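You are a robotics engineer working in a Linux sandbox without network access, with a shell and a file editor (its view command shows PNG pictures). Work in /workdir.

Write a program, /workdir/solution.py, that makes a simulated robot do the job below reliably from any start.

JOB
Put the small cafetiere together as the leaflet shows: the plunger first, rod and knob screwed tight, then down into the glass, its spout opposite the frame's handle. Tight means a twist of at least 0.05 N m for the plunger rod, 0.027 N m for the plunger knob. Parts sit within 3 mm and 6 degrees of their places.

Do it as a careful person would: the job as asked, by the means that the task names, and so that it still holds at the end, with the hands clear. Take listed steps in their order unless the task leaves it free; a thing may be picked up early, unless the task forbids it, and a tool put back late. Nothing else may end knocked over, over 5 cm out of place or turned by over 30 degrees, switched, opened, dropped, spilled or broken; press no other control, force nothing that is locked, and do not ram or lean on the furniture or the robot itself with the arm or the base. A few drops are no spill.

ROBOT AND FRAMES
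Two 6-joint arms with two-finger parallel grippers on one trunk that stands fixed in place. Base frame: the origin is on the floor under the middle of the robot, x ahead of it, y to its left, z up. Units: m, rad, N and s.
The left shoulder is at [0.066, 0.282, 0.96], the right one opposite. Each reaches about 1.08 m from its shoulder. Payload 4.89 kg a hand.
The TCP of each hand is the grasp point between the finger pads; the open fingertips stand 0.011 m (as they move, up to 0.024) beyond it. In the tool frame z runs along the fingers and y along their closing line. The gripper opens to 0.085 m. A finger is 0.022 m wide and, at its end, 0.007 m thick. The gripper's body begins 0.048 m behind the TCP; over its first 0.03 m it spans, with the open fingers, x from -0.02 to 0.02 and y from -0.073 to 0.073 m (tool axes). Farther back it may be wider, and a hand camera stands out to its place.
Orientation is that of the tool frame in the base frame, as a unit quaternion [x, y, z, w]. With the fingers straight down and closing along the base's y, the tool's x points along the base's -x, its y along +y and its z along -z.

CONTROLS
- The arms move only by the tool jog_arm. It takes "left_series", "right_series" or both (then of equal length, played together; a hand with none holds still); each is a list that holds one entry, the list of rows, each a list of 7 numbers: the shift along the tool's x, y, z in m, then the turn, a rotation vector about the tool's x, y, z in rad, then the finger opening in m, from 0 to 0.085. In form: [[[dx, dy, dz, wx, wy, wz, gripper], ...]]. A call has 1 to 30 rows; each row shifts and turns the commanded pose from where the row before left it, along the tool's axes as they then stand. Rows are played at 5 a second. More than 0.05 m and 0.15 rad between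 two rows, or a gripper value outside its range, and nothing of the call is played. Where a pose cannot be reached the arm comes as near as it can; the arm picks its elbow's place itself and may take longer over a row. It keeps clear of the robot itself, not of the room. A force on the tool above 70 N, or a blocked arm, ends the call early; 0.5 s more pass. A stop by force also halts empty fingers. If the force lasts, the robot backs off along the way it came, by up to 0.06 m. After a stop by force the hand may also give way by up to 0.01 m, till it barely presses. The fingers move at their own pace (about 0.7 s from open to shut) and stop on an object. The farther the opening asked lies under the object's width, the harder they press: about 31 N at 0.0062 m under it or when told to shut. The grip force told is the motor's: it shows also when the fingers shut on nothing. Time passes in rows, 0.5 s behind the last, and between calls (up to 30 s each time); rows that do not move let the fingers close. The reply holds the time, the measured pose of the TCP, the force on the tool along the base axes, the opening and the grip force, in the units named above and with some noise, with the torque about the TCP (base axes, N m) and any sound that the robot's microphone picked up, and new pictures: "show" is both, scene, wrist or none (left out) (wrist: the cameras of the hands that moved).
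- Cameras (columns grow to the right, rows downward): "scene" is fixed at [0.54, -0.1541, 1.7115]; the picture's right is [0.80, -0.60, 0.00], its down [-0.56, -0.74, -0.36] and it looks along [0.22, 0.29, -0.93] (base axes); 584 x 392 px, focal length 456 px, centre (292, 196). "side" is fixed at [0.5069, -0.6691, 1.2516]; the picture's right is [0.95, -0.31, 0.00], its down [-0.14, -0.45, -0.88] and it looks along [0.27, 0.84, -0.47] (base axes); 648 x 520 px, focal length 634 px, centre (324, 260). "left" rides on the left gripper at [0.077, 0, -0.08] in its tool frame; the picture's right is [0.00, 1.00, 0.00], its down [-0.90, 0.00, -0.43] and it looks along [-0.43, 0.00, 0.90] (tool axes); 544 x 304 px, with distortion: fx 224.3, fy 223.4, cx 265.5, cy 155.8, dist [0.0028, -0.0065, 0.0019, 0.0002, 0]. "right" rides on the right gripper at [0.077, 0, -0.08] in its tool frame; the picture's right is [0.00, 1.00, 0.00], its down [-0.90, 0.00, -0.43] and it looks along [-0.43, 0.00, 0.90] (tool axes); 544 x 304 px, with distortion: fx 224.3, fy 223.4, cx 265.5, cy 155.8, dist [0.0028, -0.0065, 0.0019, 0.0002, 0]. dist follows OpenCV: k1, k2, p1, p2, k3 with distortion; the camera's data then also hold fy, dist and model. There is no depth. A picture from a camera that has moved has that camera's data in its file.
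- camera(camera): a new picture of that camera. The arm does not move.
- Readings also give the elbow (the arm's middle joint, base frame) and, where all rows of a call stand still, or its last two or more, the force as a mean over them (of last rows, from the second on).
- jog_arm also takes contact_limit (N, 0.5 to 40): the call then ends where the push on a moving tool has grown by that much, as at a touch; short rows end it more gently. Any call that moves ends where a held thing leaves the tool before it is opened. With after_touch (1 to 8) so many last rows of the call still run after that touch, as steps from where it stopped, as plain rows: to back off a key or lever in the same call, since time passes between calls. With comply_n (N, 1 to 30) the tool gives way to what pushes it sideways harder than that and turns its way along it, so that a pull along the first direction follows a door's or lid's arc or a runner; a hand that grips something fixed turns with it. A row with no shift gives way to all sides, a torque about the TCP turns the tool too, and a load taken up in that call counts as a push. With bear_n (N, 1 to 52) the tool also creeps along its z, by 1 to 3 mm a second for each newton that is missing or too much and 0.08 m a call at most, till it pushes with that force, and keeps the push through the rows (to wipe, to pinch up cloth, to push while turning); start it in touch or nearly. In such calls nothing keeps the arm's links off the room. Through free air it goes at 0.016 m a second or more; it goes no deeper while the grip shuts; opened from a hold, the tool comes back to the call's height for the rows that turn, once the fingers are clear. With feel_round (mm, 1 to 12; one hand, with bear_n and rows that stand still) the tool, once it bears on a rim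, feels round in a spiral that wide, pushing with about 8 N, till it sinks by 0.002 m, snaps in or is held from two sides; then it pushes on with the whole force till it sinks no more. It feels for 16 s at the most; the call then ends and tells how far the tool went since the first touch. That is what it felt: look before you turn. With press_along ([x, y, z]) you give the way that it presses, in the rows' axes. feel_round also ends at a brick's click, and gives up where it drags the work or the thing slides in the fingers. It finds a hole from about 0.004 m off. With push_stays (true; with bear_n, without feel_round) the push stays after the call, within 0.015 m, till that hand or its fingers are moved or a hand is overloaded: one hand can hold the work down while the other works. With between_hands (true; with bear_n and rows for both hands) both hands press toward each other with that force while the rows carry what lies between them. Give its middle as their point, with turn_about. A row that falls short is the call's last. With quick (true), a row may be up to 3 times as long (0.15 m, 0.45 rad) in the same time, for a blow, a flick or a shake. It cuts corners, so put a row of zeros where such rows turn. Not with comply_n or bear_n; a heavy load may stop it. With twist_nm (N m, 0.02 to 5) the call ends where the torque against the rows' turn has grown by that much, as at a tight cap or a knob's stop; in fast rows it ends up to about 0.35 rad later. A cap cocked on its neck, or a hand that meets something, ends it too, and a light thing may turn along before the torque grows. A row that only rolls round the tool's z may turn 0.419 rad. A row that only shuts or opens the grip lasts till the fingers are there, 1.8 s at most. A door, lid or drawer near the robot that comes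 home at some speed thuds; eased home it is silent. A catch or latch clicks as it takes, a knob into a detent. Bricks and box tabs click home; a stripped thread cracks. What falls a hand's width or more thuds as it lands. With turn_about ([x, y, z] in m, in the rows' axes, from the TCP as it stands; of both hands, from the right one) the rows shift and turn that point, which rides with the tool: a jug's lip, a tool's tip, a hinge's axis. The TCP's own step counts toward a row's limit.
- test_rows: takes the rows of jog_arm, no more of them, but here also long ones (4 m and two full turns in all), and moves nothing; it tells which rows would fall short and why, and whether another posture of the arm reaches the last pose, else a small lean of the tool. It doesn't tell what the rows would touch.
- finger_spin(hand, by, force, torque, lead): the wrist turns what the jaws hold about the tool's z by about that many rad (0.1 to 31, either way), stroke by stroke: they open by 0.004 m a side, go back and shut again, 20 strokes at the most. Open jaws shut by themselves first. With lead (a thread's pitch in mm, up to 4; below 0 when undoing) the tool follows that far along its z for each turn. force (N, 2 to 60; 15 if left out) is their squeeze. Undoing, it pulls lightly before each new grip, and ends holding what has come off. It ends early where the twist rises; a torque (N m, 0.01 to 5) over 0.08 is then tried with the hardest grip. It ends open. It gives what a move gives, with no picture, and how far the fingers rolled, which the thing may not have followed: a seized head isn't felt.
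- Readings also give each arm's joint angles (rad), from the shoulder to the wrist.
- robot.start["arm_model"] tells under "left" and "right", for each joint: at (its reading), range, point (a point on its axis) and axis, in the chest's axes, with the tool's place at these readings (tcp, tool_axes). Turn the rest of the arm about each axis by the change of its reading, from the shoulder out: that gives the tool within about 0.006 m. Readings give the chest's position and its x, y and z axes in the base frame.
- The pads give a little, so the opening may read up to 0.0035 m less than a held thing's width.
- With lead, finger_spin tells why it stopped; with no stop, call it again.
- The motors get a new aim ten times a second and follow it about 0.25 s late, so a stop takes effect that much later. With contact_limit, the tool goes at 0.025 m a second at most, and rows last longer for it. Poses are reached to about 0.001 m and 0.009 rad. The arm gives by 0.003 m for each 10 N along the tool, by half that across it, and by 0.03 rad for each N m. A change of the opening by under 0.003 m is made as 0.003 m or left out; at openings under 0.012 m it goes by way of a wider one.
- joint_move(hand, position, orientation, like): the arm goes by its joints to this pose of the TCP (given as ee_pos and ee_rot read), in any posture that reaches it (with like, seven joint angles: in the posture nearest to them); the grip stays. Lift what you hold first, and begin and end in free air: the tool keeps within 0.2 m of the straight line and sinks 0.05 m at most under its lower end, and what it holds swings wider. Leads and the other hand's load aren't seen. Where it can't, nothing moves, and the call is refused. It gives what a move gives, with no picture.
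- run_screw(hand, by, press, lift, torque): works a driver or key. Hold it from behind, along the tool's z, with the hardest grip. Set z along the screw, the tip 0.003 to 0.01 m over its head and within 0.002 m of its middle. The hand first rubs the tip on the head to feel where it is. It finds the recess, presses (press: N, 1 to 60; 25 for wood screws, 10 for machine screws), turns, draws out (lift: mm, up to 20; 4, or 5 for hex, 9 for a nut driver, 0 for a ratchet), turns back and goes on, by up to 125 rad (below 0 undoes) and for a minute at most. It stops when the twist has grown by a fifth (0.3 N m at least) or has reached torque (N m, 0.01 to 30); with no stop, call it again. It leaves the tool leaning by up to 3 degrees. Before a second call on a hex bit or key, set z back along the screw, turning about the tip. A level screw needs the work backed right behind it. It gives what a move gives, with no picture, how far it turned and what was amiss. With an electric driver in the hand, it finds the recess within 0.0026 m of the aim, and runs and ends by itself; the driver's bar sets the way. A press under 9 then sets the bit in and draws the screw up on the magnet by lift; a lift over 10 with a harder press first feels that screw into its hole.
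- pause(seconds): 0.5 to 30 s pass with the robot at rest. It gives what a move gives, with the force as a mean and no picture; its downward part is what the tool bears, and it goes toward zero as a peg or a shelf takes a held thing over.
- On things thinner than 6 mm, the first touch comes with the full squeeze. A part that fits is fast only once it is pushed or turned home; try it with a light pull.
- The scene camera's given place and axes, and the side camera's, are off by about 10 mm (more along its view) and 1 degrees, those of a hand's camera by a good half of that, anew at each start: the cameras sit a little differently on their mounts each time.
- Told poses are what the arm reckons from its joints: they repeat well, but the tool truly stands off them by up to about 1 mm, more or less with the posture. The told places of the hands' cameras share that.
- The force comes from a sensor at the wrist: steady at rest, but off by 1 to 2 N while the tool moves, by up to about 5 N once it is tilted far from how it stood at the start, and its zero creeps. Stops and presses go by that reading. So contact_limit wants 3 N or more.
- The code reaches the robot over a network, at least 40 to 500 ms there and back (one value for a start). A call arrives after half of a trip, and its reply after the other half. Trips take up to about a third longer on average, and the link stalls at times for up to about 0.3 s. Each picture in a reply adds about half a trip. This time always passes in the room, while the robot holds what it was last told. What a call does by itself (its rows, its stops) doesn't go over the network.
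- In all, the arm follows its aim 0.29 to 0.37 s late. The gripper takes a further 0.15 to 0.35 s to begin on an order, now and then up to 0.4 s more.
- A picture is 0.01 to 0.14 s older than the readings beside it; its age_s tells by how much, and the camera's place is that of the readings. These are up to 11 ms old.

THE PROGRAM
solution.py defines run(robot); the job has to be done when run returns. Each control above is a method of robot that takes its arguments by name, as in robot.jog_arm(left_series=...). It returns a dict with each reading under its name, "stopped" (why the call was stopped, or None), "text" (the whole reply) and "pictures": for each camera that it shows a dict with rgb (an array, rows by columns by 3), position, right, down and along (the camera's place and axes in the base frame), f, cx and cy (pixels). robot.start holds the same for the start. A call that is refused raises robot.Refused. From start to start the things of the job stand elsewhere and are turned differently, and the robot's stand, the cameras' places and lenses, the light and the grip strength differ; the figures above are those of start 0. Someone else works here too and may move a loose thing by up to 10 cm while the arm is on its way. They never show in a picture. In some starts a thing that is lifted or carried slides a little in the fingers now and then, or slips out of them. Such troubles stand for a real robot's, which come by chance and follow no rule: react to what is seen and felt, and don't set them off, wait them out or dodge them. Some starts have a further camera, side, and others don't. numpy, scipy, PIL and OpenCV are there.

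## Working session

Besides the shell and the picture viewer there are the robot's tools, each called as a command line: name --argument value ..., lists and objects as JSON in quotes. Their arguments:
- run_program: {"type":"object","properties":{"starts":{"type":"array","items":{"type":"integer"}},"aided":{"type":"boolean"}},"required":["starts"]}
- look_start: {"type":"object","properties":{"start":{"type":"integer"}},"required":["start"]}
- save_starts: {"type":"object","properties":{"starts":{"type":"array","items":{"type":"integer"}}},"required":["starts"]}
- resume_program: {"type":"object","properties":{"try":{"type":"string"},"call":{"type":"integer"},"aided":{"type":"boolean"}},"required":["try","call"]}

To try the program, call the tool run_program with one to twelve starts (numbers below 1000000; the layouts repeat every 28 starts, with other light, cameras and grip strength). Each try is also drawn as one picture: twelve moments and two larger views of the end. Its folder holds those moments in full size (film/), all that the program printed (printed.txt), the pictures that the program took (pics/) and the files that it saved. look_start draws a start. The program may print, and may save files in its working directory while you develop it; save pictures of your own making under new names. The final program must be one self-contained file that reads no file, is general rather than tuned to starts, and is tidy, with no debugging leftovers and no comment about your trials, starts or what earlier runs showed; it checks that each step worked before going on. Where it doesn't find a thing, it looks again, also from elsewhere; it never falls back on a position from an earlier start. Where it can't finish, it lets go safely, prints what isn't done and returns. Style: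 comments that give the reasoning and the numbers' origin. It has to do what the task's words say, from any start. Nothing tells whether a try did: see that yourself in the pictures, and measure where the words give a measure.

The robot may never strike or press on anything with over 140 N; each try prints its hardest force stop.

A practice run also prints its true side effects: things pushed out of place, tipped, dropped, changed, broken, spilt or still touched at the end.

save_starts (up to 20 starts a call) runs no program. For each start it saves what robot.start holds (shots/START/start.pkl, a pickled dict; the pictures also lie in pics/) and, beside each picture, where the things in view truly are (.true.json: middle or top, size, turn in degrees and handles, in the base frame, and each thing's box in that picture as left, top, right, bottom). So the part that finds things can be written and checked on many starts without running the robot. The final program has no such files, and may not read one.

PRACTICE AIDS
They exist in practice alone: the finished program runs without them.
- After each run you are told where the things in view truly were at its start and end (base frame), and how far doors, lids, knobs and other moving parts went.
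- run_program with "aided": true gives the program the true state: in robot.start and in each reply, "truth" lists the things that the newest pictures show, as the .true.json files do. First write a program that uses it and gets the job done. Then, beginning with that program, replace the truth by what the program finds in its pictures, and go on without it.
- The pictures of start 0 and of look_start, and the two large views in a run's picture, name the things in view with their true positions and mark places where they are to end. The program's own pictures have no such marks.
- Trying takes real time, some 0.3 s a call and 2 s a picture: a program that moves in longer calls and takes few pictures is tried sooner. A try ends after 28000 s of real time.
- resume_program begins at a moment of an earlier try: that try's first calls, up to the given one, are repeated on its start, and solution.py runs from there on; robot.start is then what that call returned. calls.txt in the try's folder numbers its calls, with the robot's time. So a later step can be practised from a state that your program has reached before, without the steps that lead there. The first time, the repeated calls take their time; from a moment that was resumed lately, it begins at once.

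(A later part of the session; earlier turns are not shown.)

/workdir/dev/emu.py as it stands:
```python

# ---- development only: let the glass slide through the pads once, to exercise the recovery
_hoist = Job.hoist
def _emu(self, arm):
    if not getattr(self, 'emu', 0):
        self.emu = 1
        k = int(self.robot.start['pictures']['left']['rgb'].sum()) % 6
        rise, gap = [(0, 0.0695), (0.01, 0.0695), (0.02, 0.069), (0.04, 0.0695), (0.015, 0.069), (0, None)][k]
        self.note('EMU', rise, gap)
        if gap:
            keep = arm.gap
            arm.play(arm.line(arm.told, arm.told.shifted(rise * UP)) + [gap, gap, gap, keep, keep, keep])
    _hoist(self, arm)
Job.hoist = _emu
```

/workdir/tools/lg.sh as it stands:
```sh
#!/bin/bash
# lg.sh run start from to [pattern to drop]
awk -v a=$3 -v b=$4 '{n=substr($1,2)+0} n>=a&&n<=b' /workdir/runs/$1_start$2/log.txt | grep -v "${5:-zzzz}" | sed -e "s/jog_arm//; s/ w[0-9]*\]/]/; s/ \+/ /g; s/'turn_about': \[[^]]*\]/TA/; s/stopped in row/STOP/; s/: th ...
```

run_program --starts '[164,165,166,167,168,169,170,171,172,173,174,175]' --aided true

```text
start 164: the program ran to its end; ended at 568 s after 116 calls; force stops 0; side effects: none; picture: runs/024_start164/film.png
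truly, at the start (base frame, m): cafetiere frame middle [0.748, 0.007, 0.785], turned -101.0 degrees; cafetiere glass middle [0.959, -0.02, 0.805], turned -174.0 degrees; cross plate middle [0.902, 0.266, 0.753], turned -33.0 degrees; fine filter middle [0.866, -0.21, 0.769], turned 88.0 degrees; coarse filter middle [0.864, -0.292, 0.769], turned 88.0 degrees; spiral plate middle [0.869, -0.128, 0.771], turned 88.0 degrees; lid strainer middle [0.913, 0.161, 0.752], turned 47.0 degrees; domed lid middle [0.732, -0.174, 0.752], turned -112.0 degrees; plunger rod middle [0.944, -0.298, 0.818], turned 88.0 degrees; plunger knob middle [0.762, 0.231, 0.751], turned -154.0 degrees
truly, at the end (base frame, m): cafetiere frame middle [0.748, 0.007, 0.785], turned -101.0 degrees; cafetiere glass middle [0.959, -0.02, 0.805], turned -174.0 degrees; cross plate middle [0.788, 0.15, 0.753], turned -6.0 degrees; fine filter middle [0.806, 0.113, 0.746], turned 16.0 degrees; coarse filter middle [0.864, -0.292, 0.769], turned 88.0 degrees; spiral plate middle [0.869, -0.128, 0.771], turned 88.0 degrees; lid strainer middle [0.913, 0.161, 0.752], turned 47.0 degrees; domed lid middle [0.732, -0.174, 0.752], turned -112.0 degrees; plunger rod middle [0.944, -0.298, 0.818], turned 88.0 degrees; plunger knob middle [0.762, 0.231, 0.751], turned -154.0 degrees
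Could not lay the cross plate out: the left hand did not get where it was sent (stopped in row 6 (left hand): the held thing left the tool; the commanded pose is now the measured one).
Could not put the fine filter on: the right hand did not get where it was sent (stopped in row 7 (right hand): the held thing left the tool; the commanded pose is now the measured one).
Could not put the fine filter on: the left hand did not get where it was sent (stopped in row 3 (left hand): the held thing left the tool; the commanded pose is now the measured one).
Could not put the fine filter on: no hand can get at the fine filter.
Could not put the fine filter on: no hand can get at the fine filter.
Could not put the fine filter on: no hand can get at the fine filter.
Not done: put the fine filter on; put the coarse filter on; put the spiral plate on; put the plunger rod on; screw the plunger rod tight; put the lid strainer on; put the domed lid on; put the plunger knob on; screw the plunger knob tight; lower the plunger into the glass; set the glass into the frame, spout opposite the handle.

start 165: the program ran to its end; ended at 856 s after 394 calls; force stops 0; side effects: none; picture: runs/024_start165/film.png
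truly, at the start (base frame, m): cafetiere frame middle [0.933, 0.165, 0.785], turned -70.0 degrees; cafetiere glass middle [0.847, 0.409, 0.805], turned 127.0 degrees; cross plate middle [0.773, 0.284, 0.753], turned 35.0 degrees; fine filter middle [0.846, -0.099, 0.769], turned 68.0 degrees; coarse filter middle [0.815, -0.175, 0.769], turned 68.0 degrees; spiral plate middle [0.877, -0.023, 0.771], turned 68.0 degrees; lid strainer middle [0.764, 0.103, 0.752], turned 2.0 degrees; domed lid middle [0.683, -0.095, 0.752], turned -130.0 degrees; plunger rod middle [0.887, -0.208, 0.818], turned 68.0 degrees; plunger knob middle [0.83, 0.193, 0.751], turned -11.0 degrees; drying rack middle [0.881, -0.113, 0.758], turned -112.0 degrees
truly, at the end (base frame, m): cafetiere frame middle [0.933, 0.165, 0.785], turned -70.0 degrees; cafetiere glass middle [0.926, 0.187, 0.813], turned -68.0 degrees; cross plate middle [0.926, 0.187, 0.765], turned -101.0 degrees; fine filter middle [0.926, 0.187, 0.759], turned -70.0 degrees; coarse filter middle [0.925, 0.187, 0.762], turned -70.0 degrees; spiral plate middle [0.925, 0.186, 0.767], turned -25.0 degrees; lid strainer middle [0.925, 0.187, 0.878], turned -19.0 degrees; domed lid middle [0.925, 0.187, 0.892], turned -148.0 degrees; plunger rod middle [0.926, 0.187, 0.844], turned -65.0 degrees; plunger knob middle [0.926, 0.187, 0.921], turned -34.0 degrees
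Could not set the glass into the frame, spout opposite the handle: the glass slipped out of the fingers.
The cafetiere is together.

start 166: the program ran to its end; ended at 1071 s after 479 calls; force stops 0; side effects: none; picture: runs/024_start166/film.png
truly, at the start (base frame, m): cafetiere frame middle [0.936, 0.229, 0.785], turned 84.0 degrees; cafetiere glass middle [0.805, 0.42, 0.805], turned -140.0 degrees; cross plate middle [0.932, -0.102, 0.753], turned 136.0 degrees; fine filter middle [0.716, -0.081, 0.769], turned 92.0 degrees; coarse filter middle [0.719, -0.163, 0.769], turned 92.0 degrees; spiral plate middle [0.713, 0.001, 0.771], turned 92.0 degrees; lid strainer middle [0.688, 0.289, 0.752], turned 44.0 degrees; domed lid middle [0.895, 0.1, 0.752], turned 72.0 degrees; plunger rod middle [0.8, -0.162, 0.818], turned 92.0 degrees; plunger knob middle [0.763, 0.108, 0.751], turned 14.0 degrees; ring burr middle [0.72, -0.39, 0.752], turned 90.0 degrees; crank knob middle [0.82, -0.38, 0.757], turned 90.0 degrees; drying rack middle [0.754, -0.079, 0.758], turned -88.0 degrees; grounds drawer middle [0.721, -0.49, 0.76], turned -90.0 degrees; bean hopper middle [0.88, -0.48, 0.763], turned 90.0 degrees
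truly, at the end (base frame, m): cafetiere frame middle [0.939, 0.227, 0.785], turned 87.0 degrees; cafetiere glass middle [0.937, 0.205, 0.813], turned 85.0 degrees; cross plate middle [0.938, 0.205, 0.765], turned 26.0 degrees; fine filter middle [0.937, 0.205, 0.759], turned -18.0 degrees; coarse filter middle [0.937, 0.205, 0.762], turned 26.0 degrees; spiral plate middle [0.938, 0.206, 0.767], turned -6.0 degrees; lid strainer middle [0.938, 0.205, 0.878], turned 74.0 degrees; domed lid middle [0.938, 0.205, 0.892], turned 101.0 degrees; plunger rod middle [0.938, 0.205, 0.844], turned 45.0 degrees; plunger knob middle [0.938, 0.205, 0.921], turned 45.0 degrees; grounds drawer middle [0.721, -0.49, 0.76], turned -90.0 degrees; crank middle [0.665, -0.629, 0.752], turned -90.0 degrees; ring burr middle [0.72, -0.39, 0.752], turned 90.0 degrees
Could not put the lid strainer on: the fingers shut to 0.0000 m at the lid strainer, which is 0.0187 m wide.
Could not set the glass into the frame, spout opposite the handle: the glass slipped out of the fingers.
The cafetiere is together.

start 167: the program ran to its end; ended at 890 s after 417 calls; force stops 0; side effects: none; picture: runs/024_start167/film.png
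truly, at the start (base frame, m): cafetiere frame middle [0.713, 0.155, 0.785], turned -179.0 degrees; cafetiere glass middle [0.634, 0.321, 0.805], turned 169.0 degrees; cross plate middle [0.849, 0.066, 0.753], turned -36.0 degrees; fine filter middle [0.723, -0.133, 0.769], turned 80.0 degrees; coarse filter middle [0.709, -0.214, 0.769], turned 80.0 degrees; spiral plate middle [0.736, -0.053, 0.771], turned 80.0 degrees; lid strainer middle [0.873, 0.167, 0.752], turned -79.0 degrees; domed lid middle [0.853, -0.262, 0.752], turned 12.0 degrees; plunger rod middle [0.787, -0.231, 0.818], turned 80.0 degrees; plunger knob middle [0.821, 0.416, 0.751], turned 35.0 degrees; drying rack middle [0.76, -0.14, 0.758], turned -100.0 degrees; ring burr middle [0.72, -0.44, 0.752], turned 90.0 degrees; crank knob middle [0.82, -0.43, 0.757], turned 90.0 degrees
truly, at the end (base frame, m): cafetiere frame middle [0.713, 0.155, 0.785], turned -178.0 degrees; cafetiere glass middle [0.736, 0.155, 0.813], turned -179.0 degrees; cross plate middle [0.736, 0.155, 0.765], turned -26.0 degrees; fine filter middle [0.736, 0.155, 0.759], turned 92.0 degrees; coarse filter middle [0.737, 0.155, 0.762], turned 122.0 degrees; spiral plate middle [0.736, 0.155, 0.767], turned 120.0 degrees; lid strainer middle [0.736, 0.156, 0.878], turned -164.0 degrees; domed lid middle [0.736, 0.155, 0.892], turned -146.0 degrees; plunger rod middle [0.736, 0.155, 0.844], turned 96.0 degrees; plunger knob middle [0.736, 0.155, 0.921], turned -171.0 degrees; ring burr middle [0.72, -0.44, 0.752], turned 90.0 degrees; grounds drawer middle [0.721, -0.54, 0.76], turned -90.0 degrees
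Could not set the glass into the frame, spout opposite the handle: the glass slipped out of the fingers.
The cafetiere is together.

start 168: the program ran to its end; ended at 938 s after 421 calls; force stops 0; side effects: none; picture: runs/024_start168/film.png
truly, at the start (base frame, m): cafetiere frame middle [0.76, 0.047, 0.785], turned 63.0 degrees; cafetiere glass middle [0.909, 0.203, 0.805], turned 132.0 degrees; cross plate middle [0.74, 0.239, 0.753], turned 58.0 degrees; fine filter middle [0.751, -0.164, 0.769], turned 87.0 degrees; coarse filter middle [0.747, -0.246, 0.769], turned 87.0 degrees; spiral plate middle [0.755, -0.082, 0.771], turned 87.0 degrees; lid strainer middle [0.934, 0.037, 0.752], turned -27.0 degrees; domed lid middle [0.846, -0.111, 0.769], turned -2.0 degrees; plunger rod middle [0.827, -0.252, 0.818], turned 87.0 degrees; plunger knob middle [0.722, 0.378, 0.751], turned -76.0 degrees; ring burr middle [0.72, -0.44, 0.752], turned 90.0 degrees; drying rack middle [0.789, -0.166, 0.758], turned -93.0 degrees; crank knob middle [0.82, -0.43, 0.757], turned 90.0 degrees; grounds drawer middle [0.721, -0.54, 0.76], turned -90.0 degrees
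truly, at the end (base frame, m): cafetiere frame middle [0.76, 0.047, 0.785], turned 63.0 degrees; cafetiere glass middle [0.75, 0.027, 0.813], turned 65.0 degrees; cross plate middle [0.751, 0.028, 0.765], turned -160.0 degrees; fine filter middle [0.751, 0.027, 0.759], turned -145.0 degrees; coarse filter middle [0.75, 0.027, 0.762], turned -132.0 degrees; spiral plate middle [0.751, 0.027, 0.767], turned -87.0 degrees; lid strainer middle [0.75, 0.028, 0.878], turned 67.0 degrees; domed lid middle [0.75, 0.028, 0.892], turned 159.0 degrees; plunger rod middle [0.751, 0.028, 0.844], turned -114.0 degrees; plunger knob middle [0.751, 0.028, 0.921], turned 69.0 degrees; ring burr middle [0.72, -0.44, 0.752], turned 90.0 degrees; grounds drawer middle [0.721, -0.54, 0.76], turned -90.0 degrees
Could not put the lid strainer on: the lid strainer is not where it was.
Could not put the lid strainer on: the lid strainer is not in its place.
The cafetiere is together.

start 169: the program ran to its end; ended at 1131 s after 437 calls; force stops 0; side effects: none; picture: runs/024_start169/film.png
truly, at the start (base frame, m): cafetiere frame middle [0.797, 0.268, 0.785], turned -151.0 degrees; cafetiere glass middle [0.849, 0.148, 0.805], turned 9.0 degrees; cross plate middle [1.005, -0.002, 0.753], turned -86.0 degrees; fine filter middle [0.783, -0.126, 0.769], turned 74.0 degrees; coarse filter middle [0.761, -0.205, 0.769], turned 74.0 degrees; spiral plate middle [0.805, -0.047, 0.771], turned 74.0 degrees; lid strainer middle [0.887, -0.11, 0.77], turned 119.0 degrees; domed lid middle [1.016, -0.263, 0.752], turned -87.0 degrees; plunger rod middle [0.837, -0.23, 0.818], turned 74.0 degrees; plunger knob middle [0.849, 0.037, 0.751], turned 51.0 degrees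; drying rack middle [0.82, -0.137, 0.758], turned -106.0 degrees; ring burr middle [0.82, -0.49, 0.752], turned 90.0 degrees; crank knob middle [0.92, -0.48, 0.757], turned 90.0 degrees
truly, at the end (base frame, m): cafetiere frame middle [0.798, 0.268, 0.785], turned -152.0 degrees; cafetiere glass middle [0.818, 0.278, 0.813], turned -152.0 degrees; cross plate middle [0.818, 0.278, 0.765], turned 129.0 degrees; fine filter middle [0.818, 0.278, 0.759], turned -47.0 degrees; coarse filter middle [0.818, 0.278, 0.762], turned -47.0 degrees; spiral plate middle [0.818, 0.278, 0.767], turned -47.0 degrees; lid strainer middle [0.819, 0.278, 0.878], turned 154.0 degrees; domed lid middle [0.819, 0.278, 0.892], turned -26.0 degrees; plunger rod middle [0.818, 0.278, 0.844], turned -42.0 degrees; plunger knob middle [0.818, 0.278, 0.921], turned 112.0 degrees
Could not put the domed lid on: the right hand did not get where it was sent (stopped in row 4 (right hand): the held thing left the tool; the commanded pose is now the measured one).
Could not put the domed lid on: the right hand did not get where it was sent (stopped in row 4 (right hand): the held thing left the tool; the commanded pose is now the measured one).
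Could not set the glass into the frame, spout opposite the handle: the glass slipped out of the fingers.
The cafetiere is together.

start 170: the program ran to its end; ended at 841 s after 394 calls; force stops 0; side effects: none; picture: runs/024_start170/film.png
truly, at the start (base frame, m): cafetiere frame middle [0.874, 0.229, 0.785], turned -47.0 degrees; cafetiere glass middle [0.883, 0.376, 0.805], turned -48.0 degrees; cross plate middle [0.647, -0.116, 0.753], turned -91.0 degrees; fine filter middle [0.733, -0.117, 0.769], turned 92.0 degrees; coarse filter middle [0.735, -0.199, 0.769], turned 92.0 degrees; spiral plate middle [0.731, -0.035, 0.771], turned 92.0 degrees; lid strainer middle [0.931, -0.029, 0.752], turned 65.0 degrees; domed lid middle [0.919, -0.136, 0.752], turned 77.0 degrees; plunger rod middle [0.815, -0.199, 0.818], turned 92.0 degrees; plunger knob middle [0.711, 0.144, 0.751], turned -62.0 degrees; drying rack middle [0.771, -0.116, 0.758], turned -88.0 degrees; ring burr middle [0.72, -0.44, 0.752], turned 90.0 degrees
truly, at the end (base frame, m): cafetiere frame middle [0.874, 0.229, 0.785], turned -47.0 degrees; cafetiere glass middle [0.858, 0.245, 0.813], turned -50.0 degrees; cross plate middle [0.858, 0.245, 0.765], turned -5.0 degrees; fine filter middle [0.858, 0.245, 0.759], turned 175.0 degrees; coarse filter middle [0.858, 0.245, 0.762], turned 147.0 degrees; spiral plate middle [0.857, 0.244, 0.767], turned 175.0 degrees; lid strainer middle [0.858, 0.245, 0.878], turned -148.0 degrees; domed lid middle [0.858, 0.245, 0.892], turned -134.0 degrees; plunger rod middle [0.858, 0.245, 0.844], turned -178.0 degrees; plunger knob middle [0.858, 0.245, 0.921], turned 120.0 degrees; ring burr middle [0.72, -0.44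, 0.752], turned 90.0 degrees; grounds drawer middle [0.721, -0.54, 0.76], turned -90.0 degrees
Could not set the glass into the frame, spout opposite the handle: the glass slipped out of the fingers.
The cafetiere is together.

start 171: the program ran to its end; ended at 900 s after 397 calls; force stops 0; side effects: none; picture: runs/024_start171/film.png
truly, at the start (base frame, m): cafetiere frame middle [0.703, 0.278, 0.785], turned 83.0 degrees; cafetiere glass middle [0.827, 0.269, 0.805], turned 155.0 degrees; cross plate middle [0.836, 0.148, 0.753], turned 166.0 degrees; fine filter middle [0.742, -0.075, 0.769], turned 90.0 degrees; coarse filter middle [0.742, -0.157, 0.769], turned 90.0 degrees; spiral plate middle [0.742, 0.007, 0.771], turned 90.0 degrees; lid strainer middle [0.65, -0.134, 0.752], turned -57.0 degrees; domed lid middle [0.907, -0.128, 0.752], turned -87.0 degrees; plunger rod middle [0.822, -0.16, 0.818], turned 90.0 degrees; plunger knob middle [0.85, 0.356, 0.751], turned -149.0 degrees; ring burr middle [0.72, -0.39, 0.752], turned 90.0 degrees
truly, at the end (base frame, m): cafetiere frame middle [0.703, 0.277, 0.785], turned 83.0 degrees; cafetiere glass middle [0.7, 0.256, 0.813], turned 84.0 degrees; cross plate middle [0.701, 0.255, 0.765], turned -168.0 degrees; fine filter middle [0.701, 0.256, 0.759], turned 115.0 degrees; coarse filter middle [0.701, 0.256, 0.762], turned 126.0 degrees; spiral plate middle [0.701, 0.256, 0.767], turned 115.0 degrees; lid strainer middle [0.701, 0.255, 0.878], turned 53.0 degrees; domed lid middle [0.701, 0.255, 0.892], turned 55.0 degrees; plunger rod middle [0.701, 0.255, 0.844], turned 113.0 degrees; plunger knob middle [0.701, 0.255, 0.921], turned 63.0 degrees; grounds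 drawer middle [0.721, -0.49, 0.76], turned -90.0 degrees; crank middle [0.665, -0.629, 0.752], turned -90.0 degrees; ring burr middle [0.72, -0.39, 0.752], turned 90.0 degrees
Could not set the glass into the frame, spout opposite the handle: the glass slipped out of the fingers.
The cafetiere is together.

start 172: the program ran to its end; ended at 1064 s after 497 calls; force stops 0; side effects: none; picture: runs/024_start172/film.png
truly, at the start (base frame, m): cafetiere frame middle [0.824, 0.264, 0.785], turned -3.0 degrees; cafetiere glass middle [0.724, 0.102, 0.805], turned 106.0 degrees; cross plate middle [0.673, 0.298, 0.753], turned 43.0 degrees; fine filter middle [0.791, -0.139, 0.769], turned 92.0 degrees; coarse filter middle [0.794, -0.221, 0.769], turned 92.0 degrees; spiral plate middle [0.789, -0.057, 0.771], turned 92.0 degrees; lid strainer middle [0.691, -0.143, 0.752], turned -67.0 degrees; domed lid middle [0.977, -0.15, 0.752], turned 133.0 degrees; plunger rod middle [0.874, -0.222, 0.818], turned 92.0 degrees; plunger knob middle [0.927, 0.173, 0.751], turned 174.0 degrees; drying rack middle [0.829, -0.138, 0.758], turned -88.0 degrees; ring burr middle [0.77, -0.49, 0.752], turned 90.0 degrees; crank knob middle [0.87, -0.48, 0.757], turned 90.0 degrees; grounds drawer middle [0.771, -0.59, 0.76], turned -90.0 degrees
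truly, at the end (base frame, m): cafetiere frame middle [0.824, 0.264, 0.785], turned -3.0 degrees; cafetiere glass middle [0.802, 0.266, 0.813], turned -3.0 degrees; cross plate middle [0.803, 0.265, 0.765], turned -64.0 degrees; fine filter middle [0.803, 0.266, 0.759], turned -31.0 degrees; coarse filter middle [0.802, 0.266, 0.762], turned 29.0 degrees; spiral plate middle [0.803, 0.266, 0.767], turned -91.0 degrees; lid strainer middle [0.803, 0.266, 0.878], turned 63.0 degrees; domed lid middle [0.803, 0.266, 0.892], turned -101.0 degrees; plunger rod middle [0.803, 0.265, 0.844], turned -9.0 degrees; plunger knob middle [0.803, 0.265, 0.921], turned -74.0 degrees
Could not put the spiral plate on: the spiral plate does not go on.
The cafetiere is together.

start 173: the program ran to its end; ended at 992 s after 396 calls; force stops 0; side effects: none; picture: runs/024_start173/film.png
truly, at the start (base frame, m): cafetiere frame middle [0.754, 0.275, 0.785], turned -166.0 degrees; cafetiere glass middle [0.893, 0.436, 0.805], turned -6.0 degrees; cross plate middle [0.911, 0.173, 0.753], turned -87.0 degrees; fine filter middle [0.74, -0.073, 0.769], turned 74.0 degrees; coarse filter middle [0.717, -0.152, 0.769], turned 74.0 degrees; spiral plate middle [0.763, 0.005, 0.771], turned 74.0 degrees; lid strainer middle [0.966, 0.014, 0.752], turned -30.0 degrees; domed lid middle [0.865, -0.171, 0.76], turned 157.0 degrees; plunger rod middle [0.792, -0.178, 0.818], turned 74.0 degrees; plunger knob middle [0.809, 0.14, 0.751], turned -154.0 degrees; drying rack middle [0.776, -0.084, 0.758], turned -106.0 degrees
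truly, at the end (base frame, m): cafetiere frame middle [0.754, 0.275, 0.785], turned -168.0 degrees; cafetiere glass middle [0.776, 0.28, 0.813], turned -167.0 degrees; cross plate middle [0.775, 0.28, 0.765], turned -89.0 degrees; fine filter middle [0.775, 0.279, 0.759], turned 84.0 degrees; coarse filter middle [0.775, 0.279, 0.762], turned 117.0 degrees; spiral plate middle [0.776, 0.28, 0.767], turned 118.0 degrees; lid strainer middle [0.775, 0.28, 0.878], turned -47.0 degrees; domed lid middle [0.774, 0.28, 0.892], turned -160.0 degrees; plunger rod middle [0.775, 0.28, 0.844], turned 103.0 degrees; plunger knob middle [0.775, 0.28, 0.921], turned -151.0 degrees
Could not set the glass into the frame, spout opposite the handle: the glass slipped out of the fingers.
The cafetiere is together.

start 174: the program ran to its end; ended at 891 s after 375 calls; force stops 0; side effects: none; picture: runs/024_start174/film.png
truly, at the start (base frame, m): cafetiere frame middle [0.805, 0.485, 0.785], turned 92.0 degrees; cafetiere glass middle [0.676, 0.499, 0.805], turned 178.0 degrees; cross plate middle [0.673, 0.162, 0.753], turned -106.0 degrees; fine filter middle [0.742, -0.025, 0.769], turned 90.0 degrees; coarse filter middle [0.742, -0.107, 0.769], turned 90.0 degrees; spiral plate middle [0.742, 0.057, 0.771], turned 90.0 degrees; lid strainer middle [0.91, 0.146, 0.752], turned -77.0 degrees; domed lid middle [0.798, -0.203, 0.752], turned -155.0 degrees; plunger rod middle [0.822, -0.11, 0.818], turned 90.0 degrees; plunger knob middle [0.651, 0.333, 0.751], turned 161.0 degrees; drying rack middle [0.78, -0.025, 0.758], turned -90.0 degrees; ring burr middle [0.72, -0.34, 0.752], turned 90.0 degrees; crank knob middle [0.82, -0.33, 0.757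], turned 90.0 degrees
truly, at the end (base frame, m): cafetiere frame middle [0.805, 0.486, 0.785], turned 92.0 degrees; cafetiere glass middle [0.806, 0.464, 0.813], turned 90.0 degrees; cross plate middle [0.806, 0.464, 0.765], turned 8.0 degrees; fine filter middle [0.805, 0.463, 0.759], turned -149.0 degrees; coarse filter middle [0.805, 0.463, 0.762], turned -144.0 degrees; spiral plate middle [0.806, 0.463, 0.767], turned -157.0 degrees; lid strainer middle [0.805, 0.463, 0.878], turned 13.0 degrees; domed lid middle [0.805, 0.463, 0.892], turned -47.0 degrees; plunger rod middle [0.806, 0.464, 0.844], turned -139.0 degrees; plunger knob middle [0.806, 0.464, 0.921], turned 12.0 degrees; crank middle [0.665, -0.579, 0.752], turned -90.0 degrees; grounds drawer middle [0.721, -0.44, 0.76], turned -90.0 degrees
Could not set the glass into the frame, spout opposite the handle: the glass slipped out of the fingers.
The cafetiere is together.

start 175: the program ran to its end; ended at 816 s after 346 calls; force stops 0; side effects: none; picture: runs/024_start175/film.png
truly, at the start (base frame, m): cafetiere frame middle [0.832, 0.212, 0.785], turned -69.0 degrees; cafetiere glass middle [0.786, 0.407, 0.805], turned 44.0 degrees; cross plate middle [0.686, 0.099, 0.753], turned -105.0 degrees; fine filter middle [0.793, -0.108, 0.769], turned 60.0 degrees; coarse filter middle [0.751, -0.179, 0.769], turned 60.0 degrees; spiral plate middle [0.835, -0.038, 0.771], turned 60.0 degrees; lid strainer middle [0.634, -0.014, 0.752], turned 88.0 degrees; domed lid middle [0.648, -0.186, 0.752], turned -89.0 degrees; plunger rod middle [0.819, -0.222, 0.818], turned 60.0 degrees; plunger knob middle [0.691, 0.264, 0.751], turned 63.0 degrees; ring burr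 middle [0.72, -0.39, 0.752], turned 90.0 degrees; drying rack middle [0.826, -0.128, 0.758], turned -120.0 degrees; crank knob middle [0.82, -0.38, 0.757], turned 90.0 degrees
truly, at the end (base frame, m): cafetiere frame middle [0.832, 0.213, 0.785], turned -70.0 degrees; cafetiere glass middle [0.824, 0.234, 0.813], turned -69.0 degrees; cross plate middle [0.825, 0.234, 0.765], turned 179.0 degrees; fine filter middle [0.824, 0.234, 0.759], turned -16.0 degrees; coarse filter middle [0.824, 0.234, 0.762], turned -17.0 degrees; spiral plate middle [0.824, 0.235, 0.767], turned -16.0 degrees; lid strainer middle [0.825, 0.234, 0.878], turned 164.0 degrees; domed lid middle [0.824, 0.235, 0.892], turned -5.0 degrees; plunger rod middle [0.825, 0.234, 0.844], turned -16.0 degrees; plunger knob middle [0.825, 0.234, 0.921], turned 129.0 degrees; grounds drawer middle [0.721, -0.49, 0.76], turned -90.0 degrees; crank middle [0.665, -0.629, 0.752], turned -90.0 degrees; ring burr middle [0.72, -0.39, 0.752], turned 90.0 degrees
The cafetiere is together.
```

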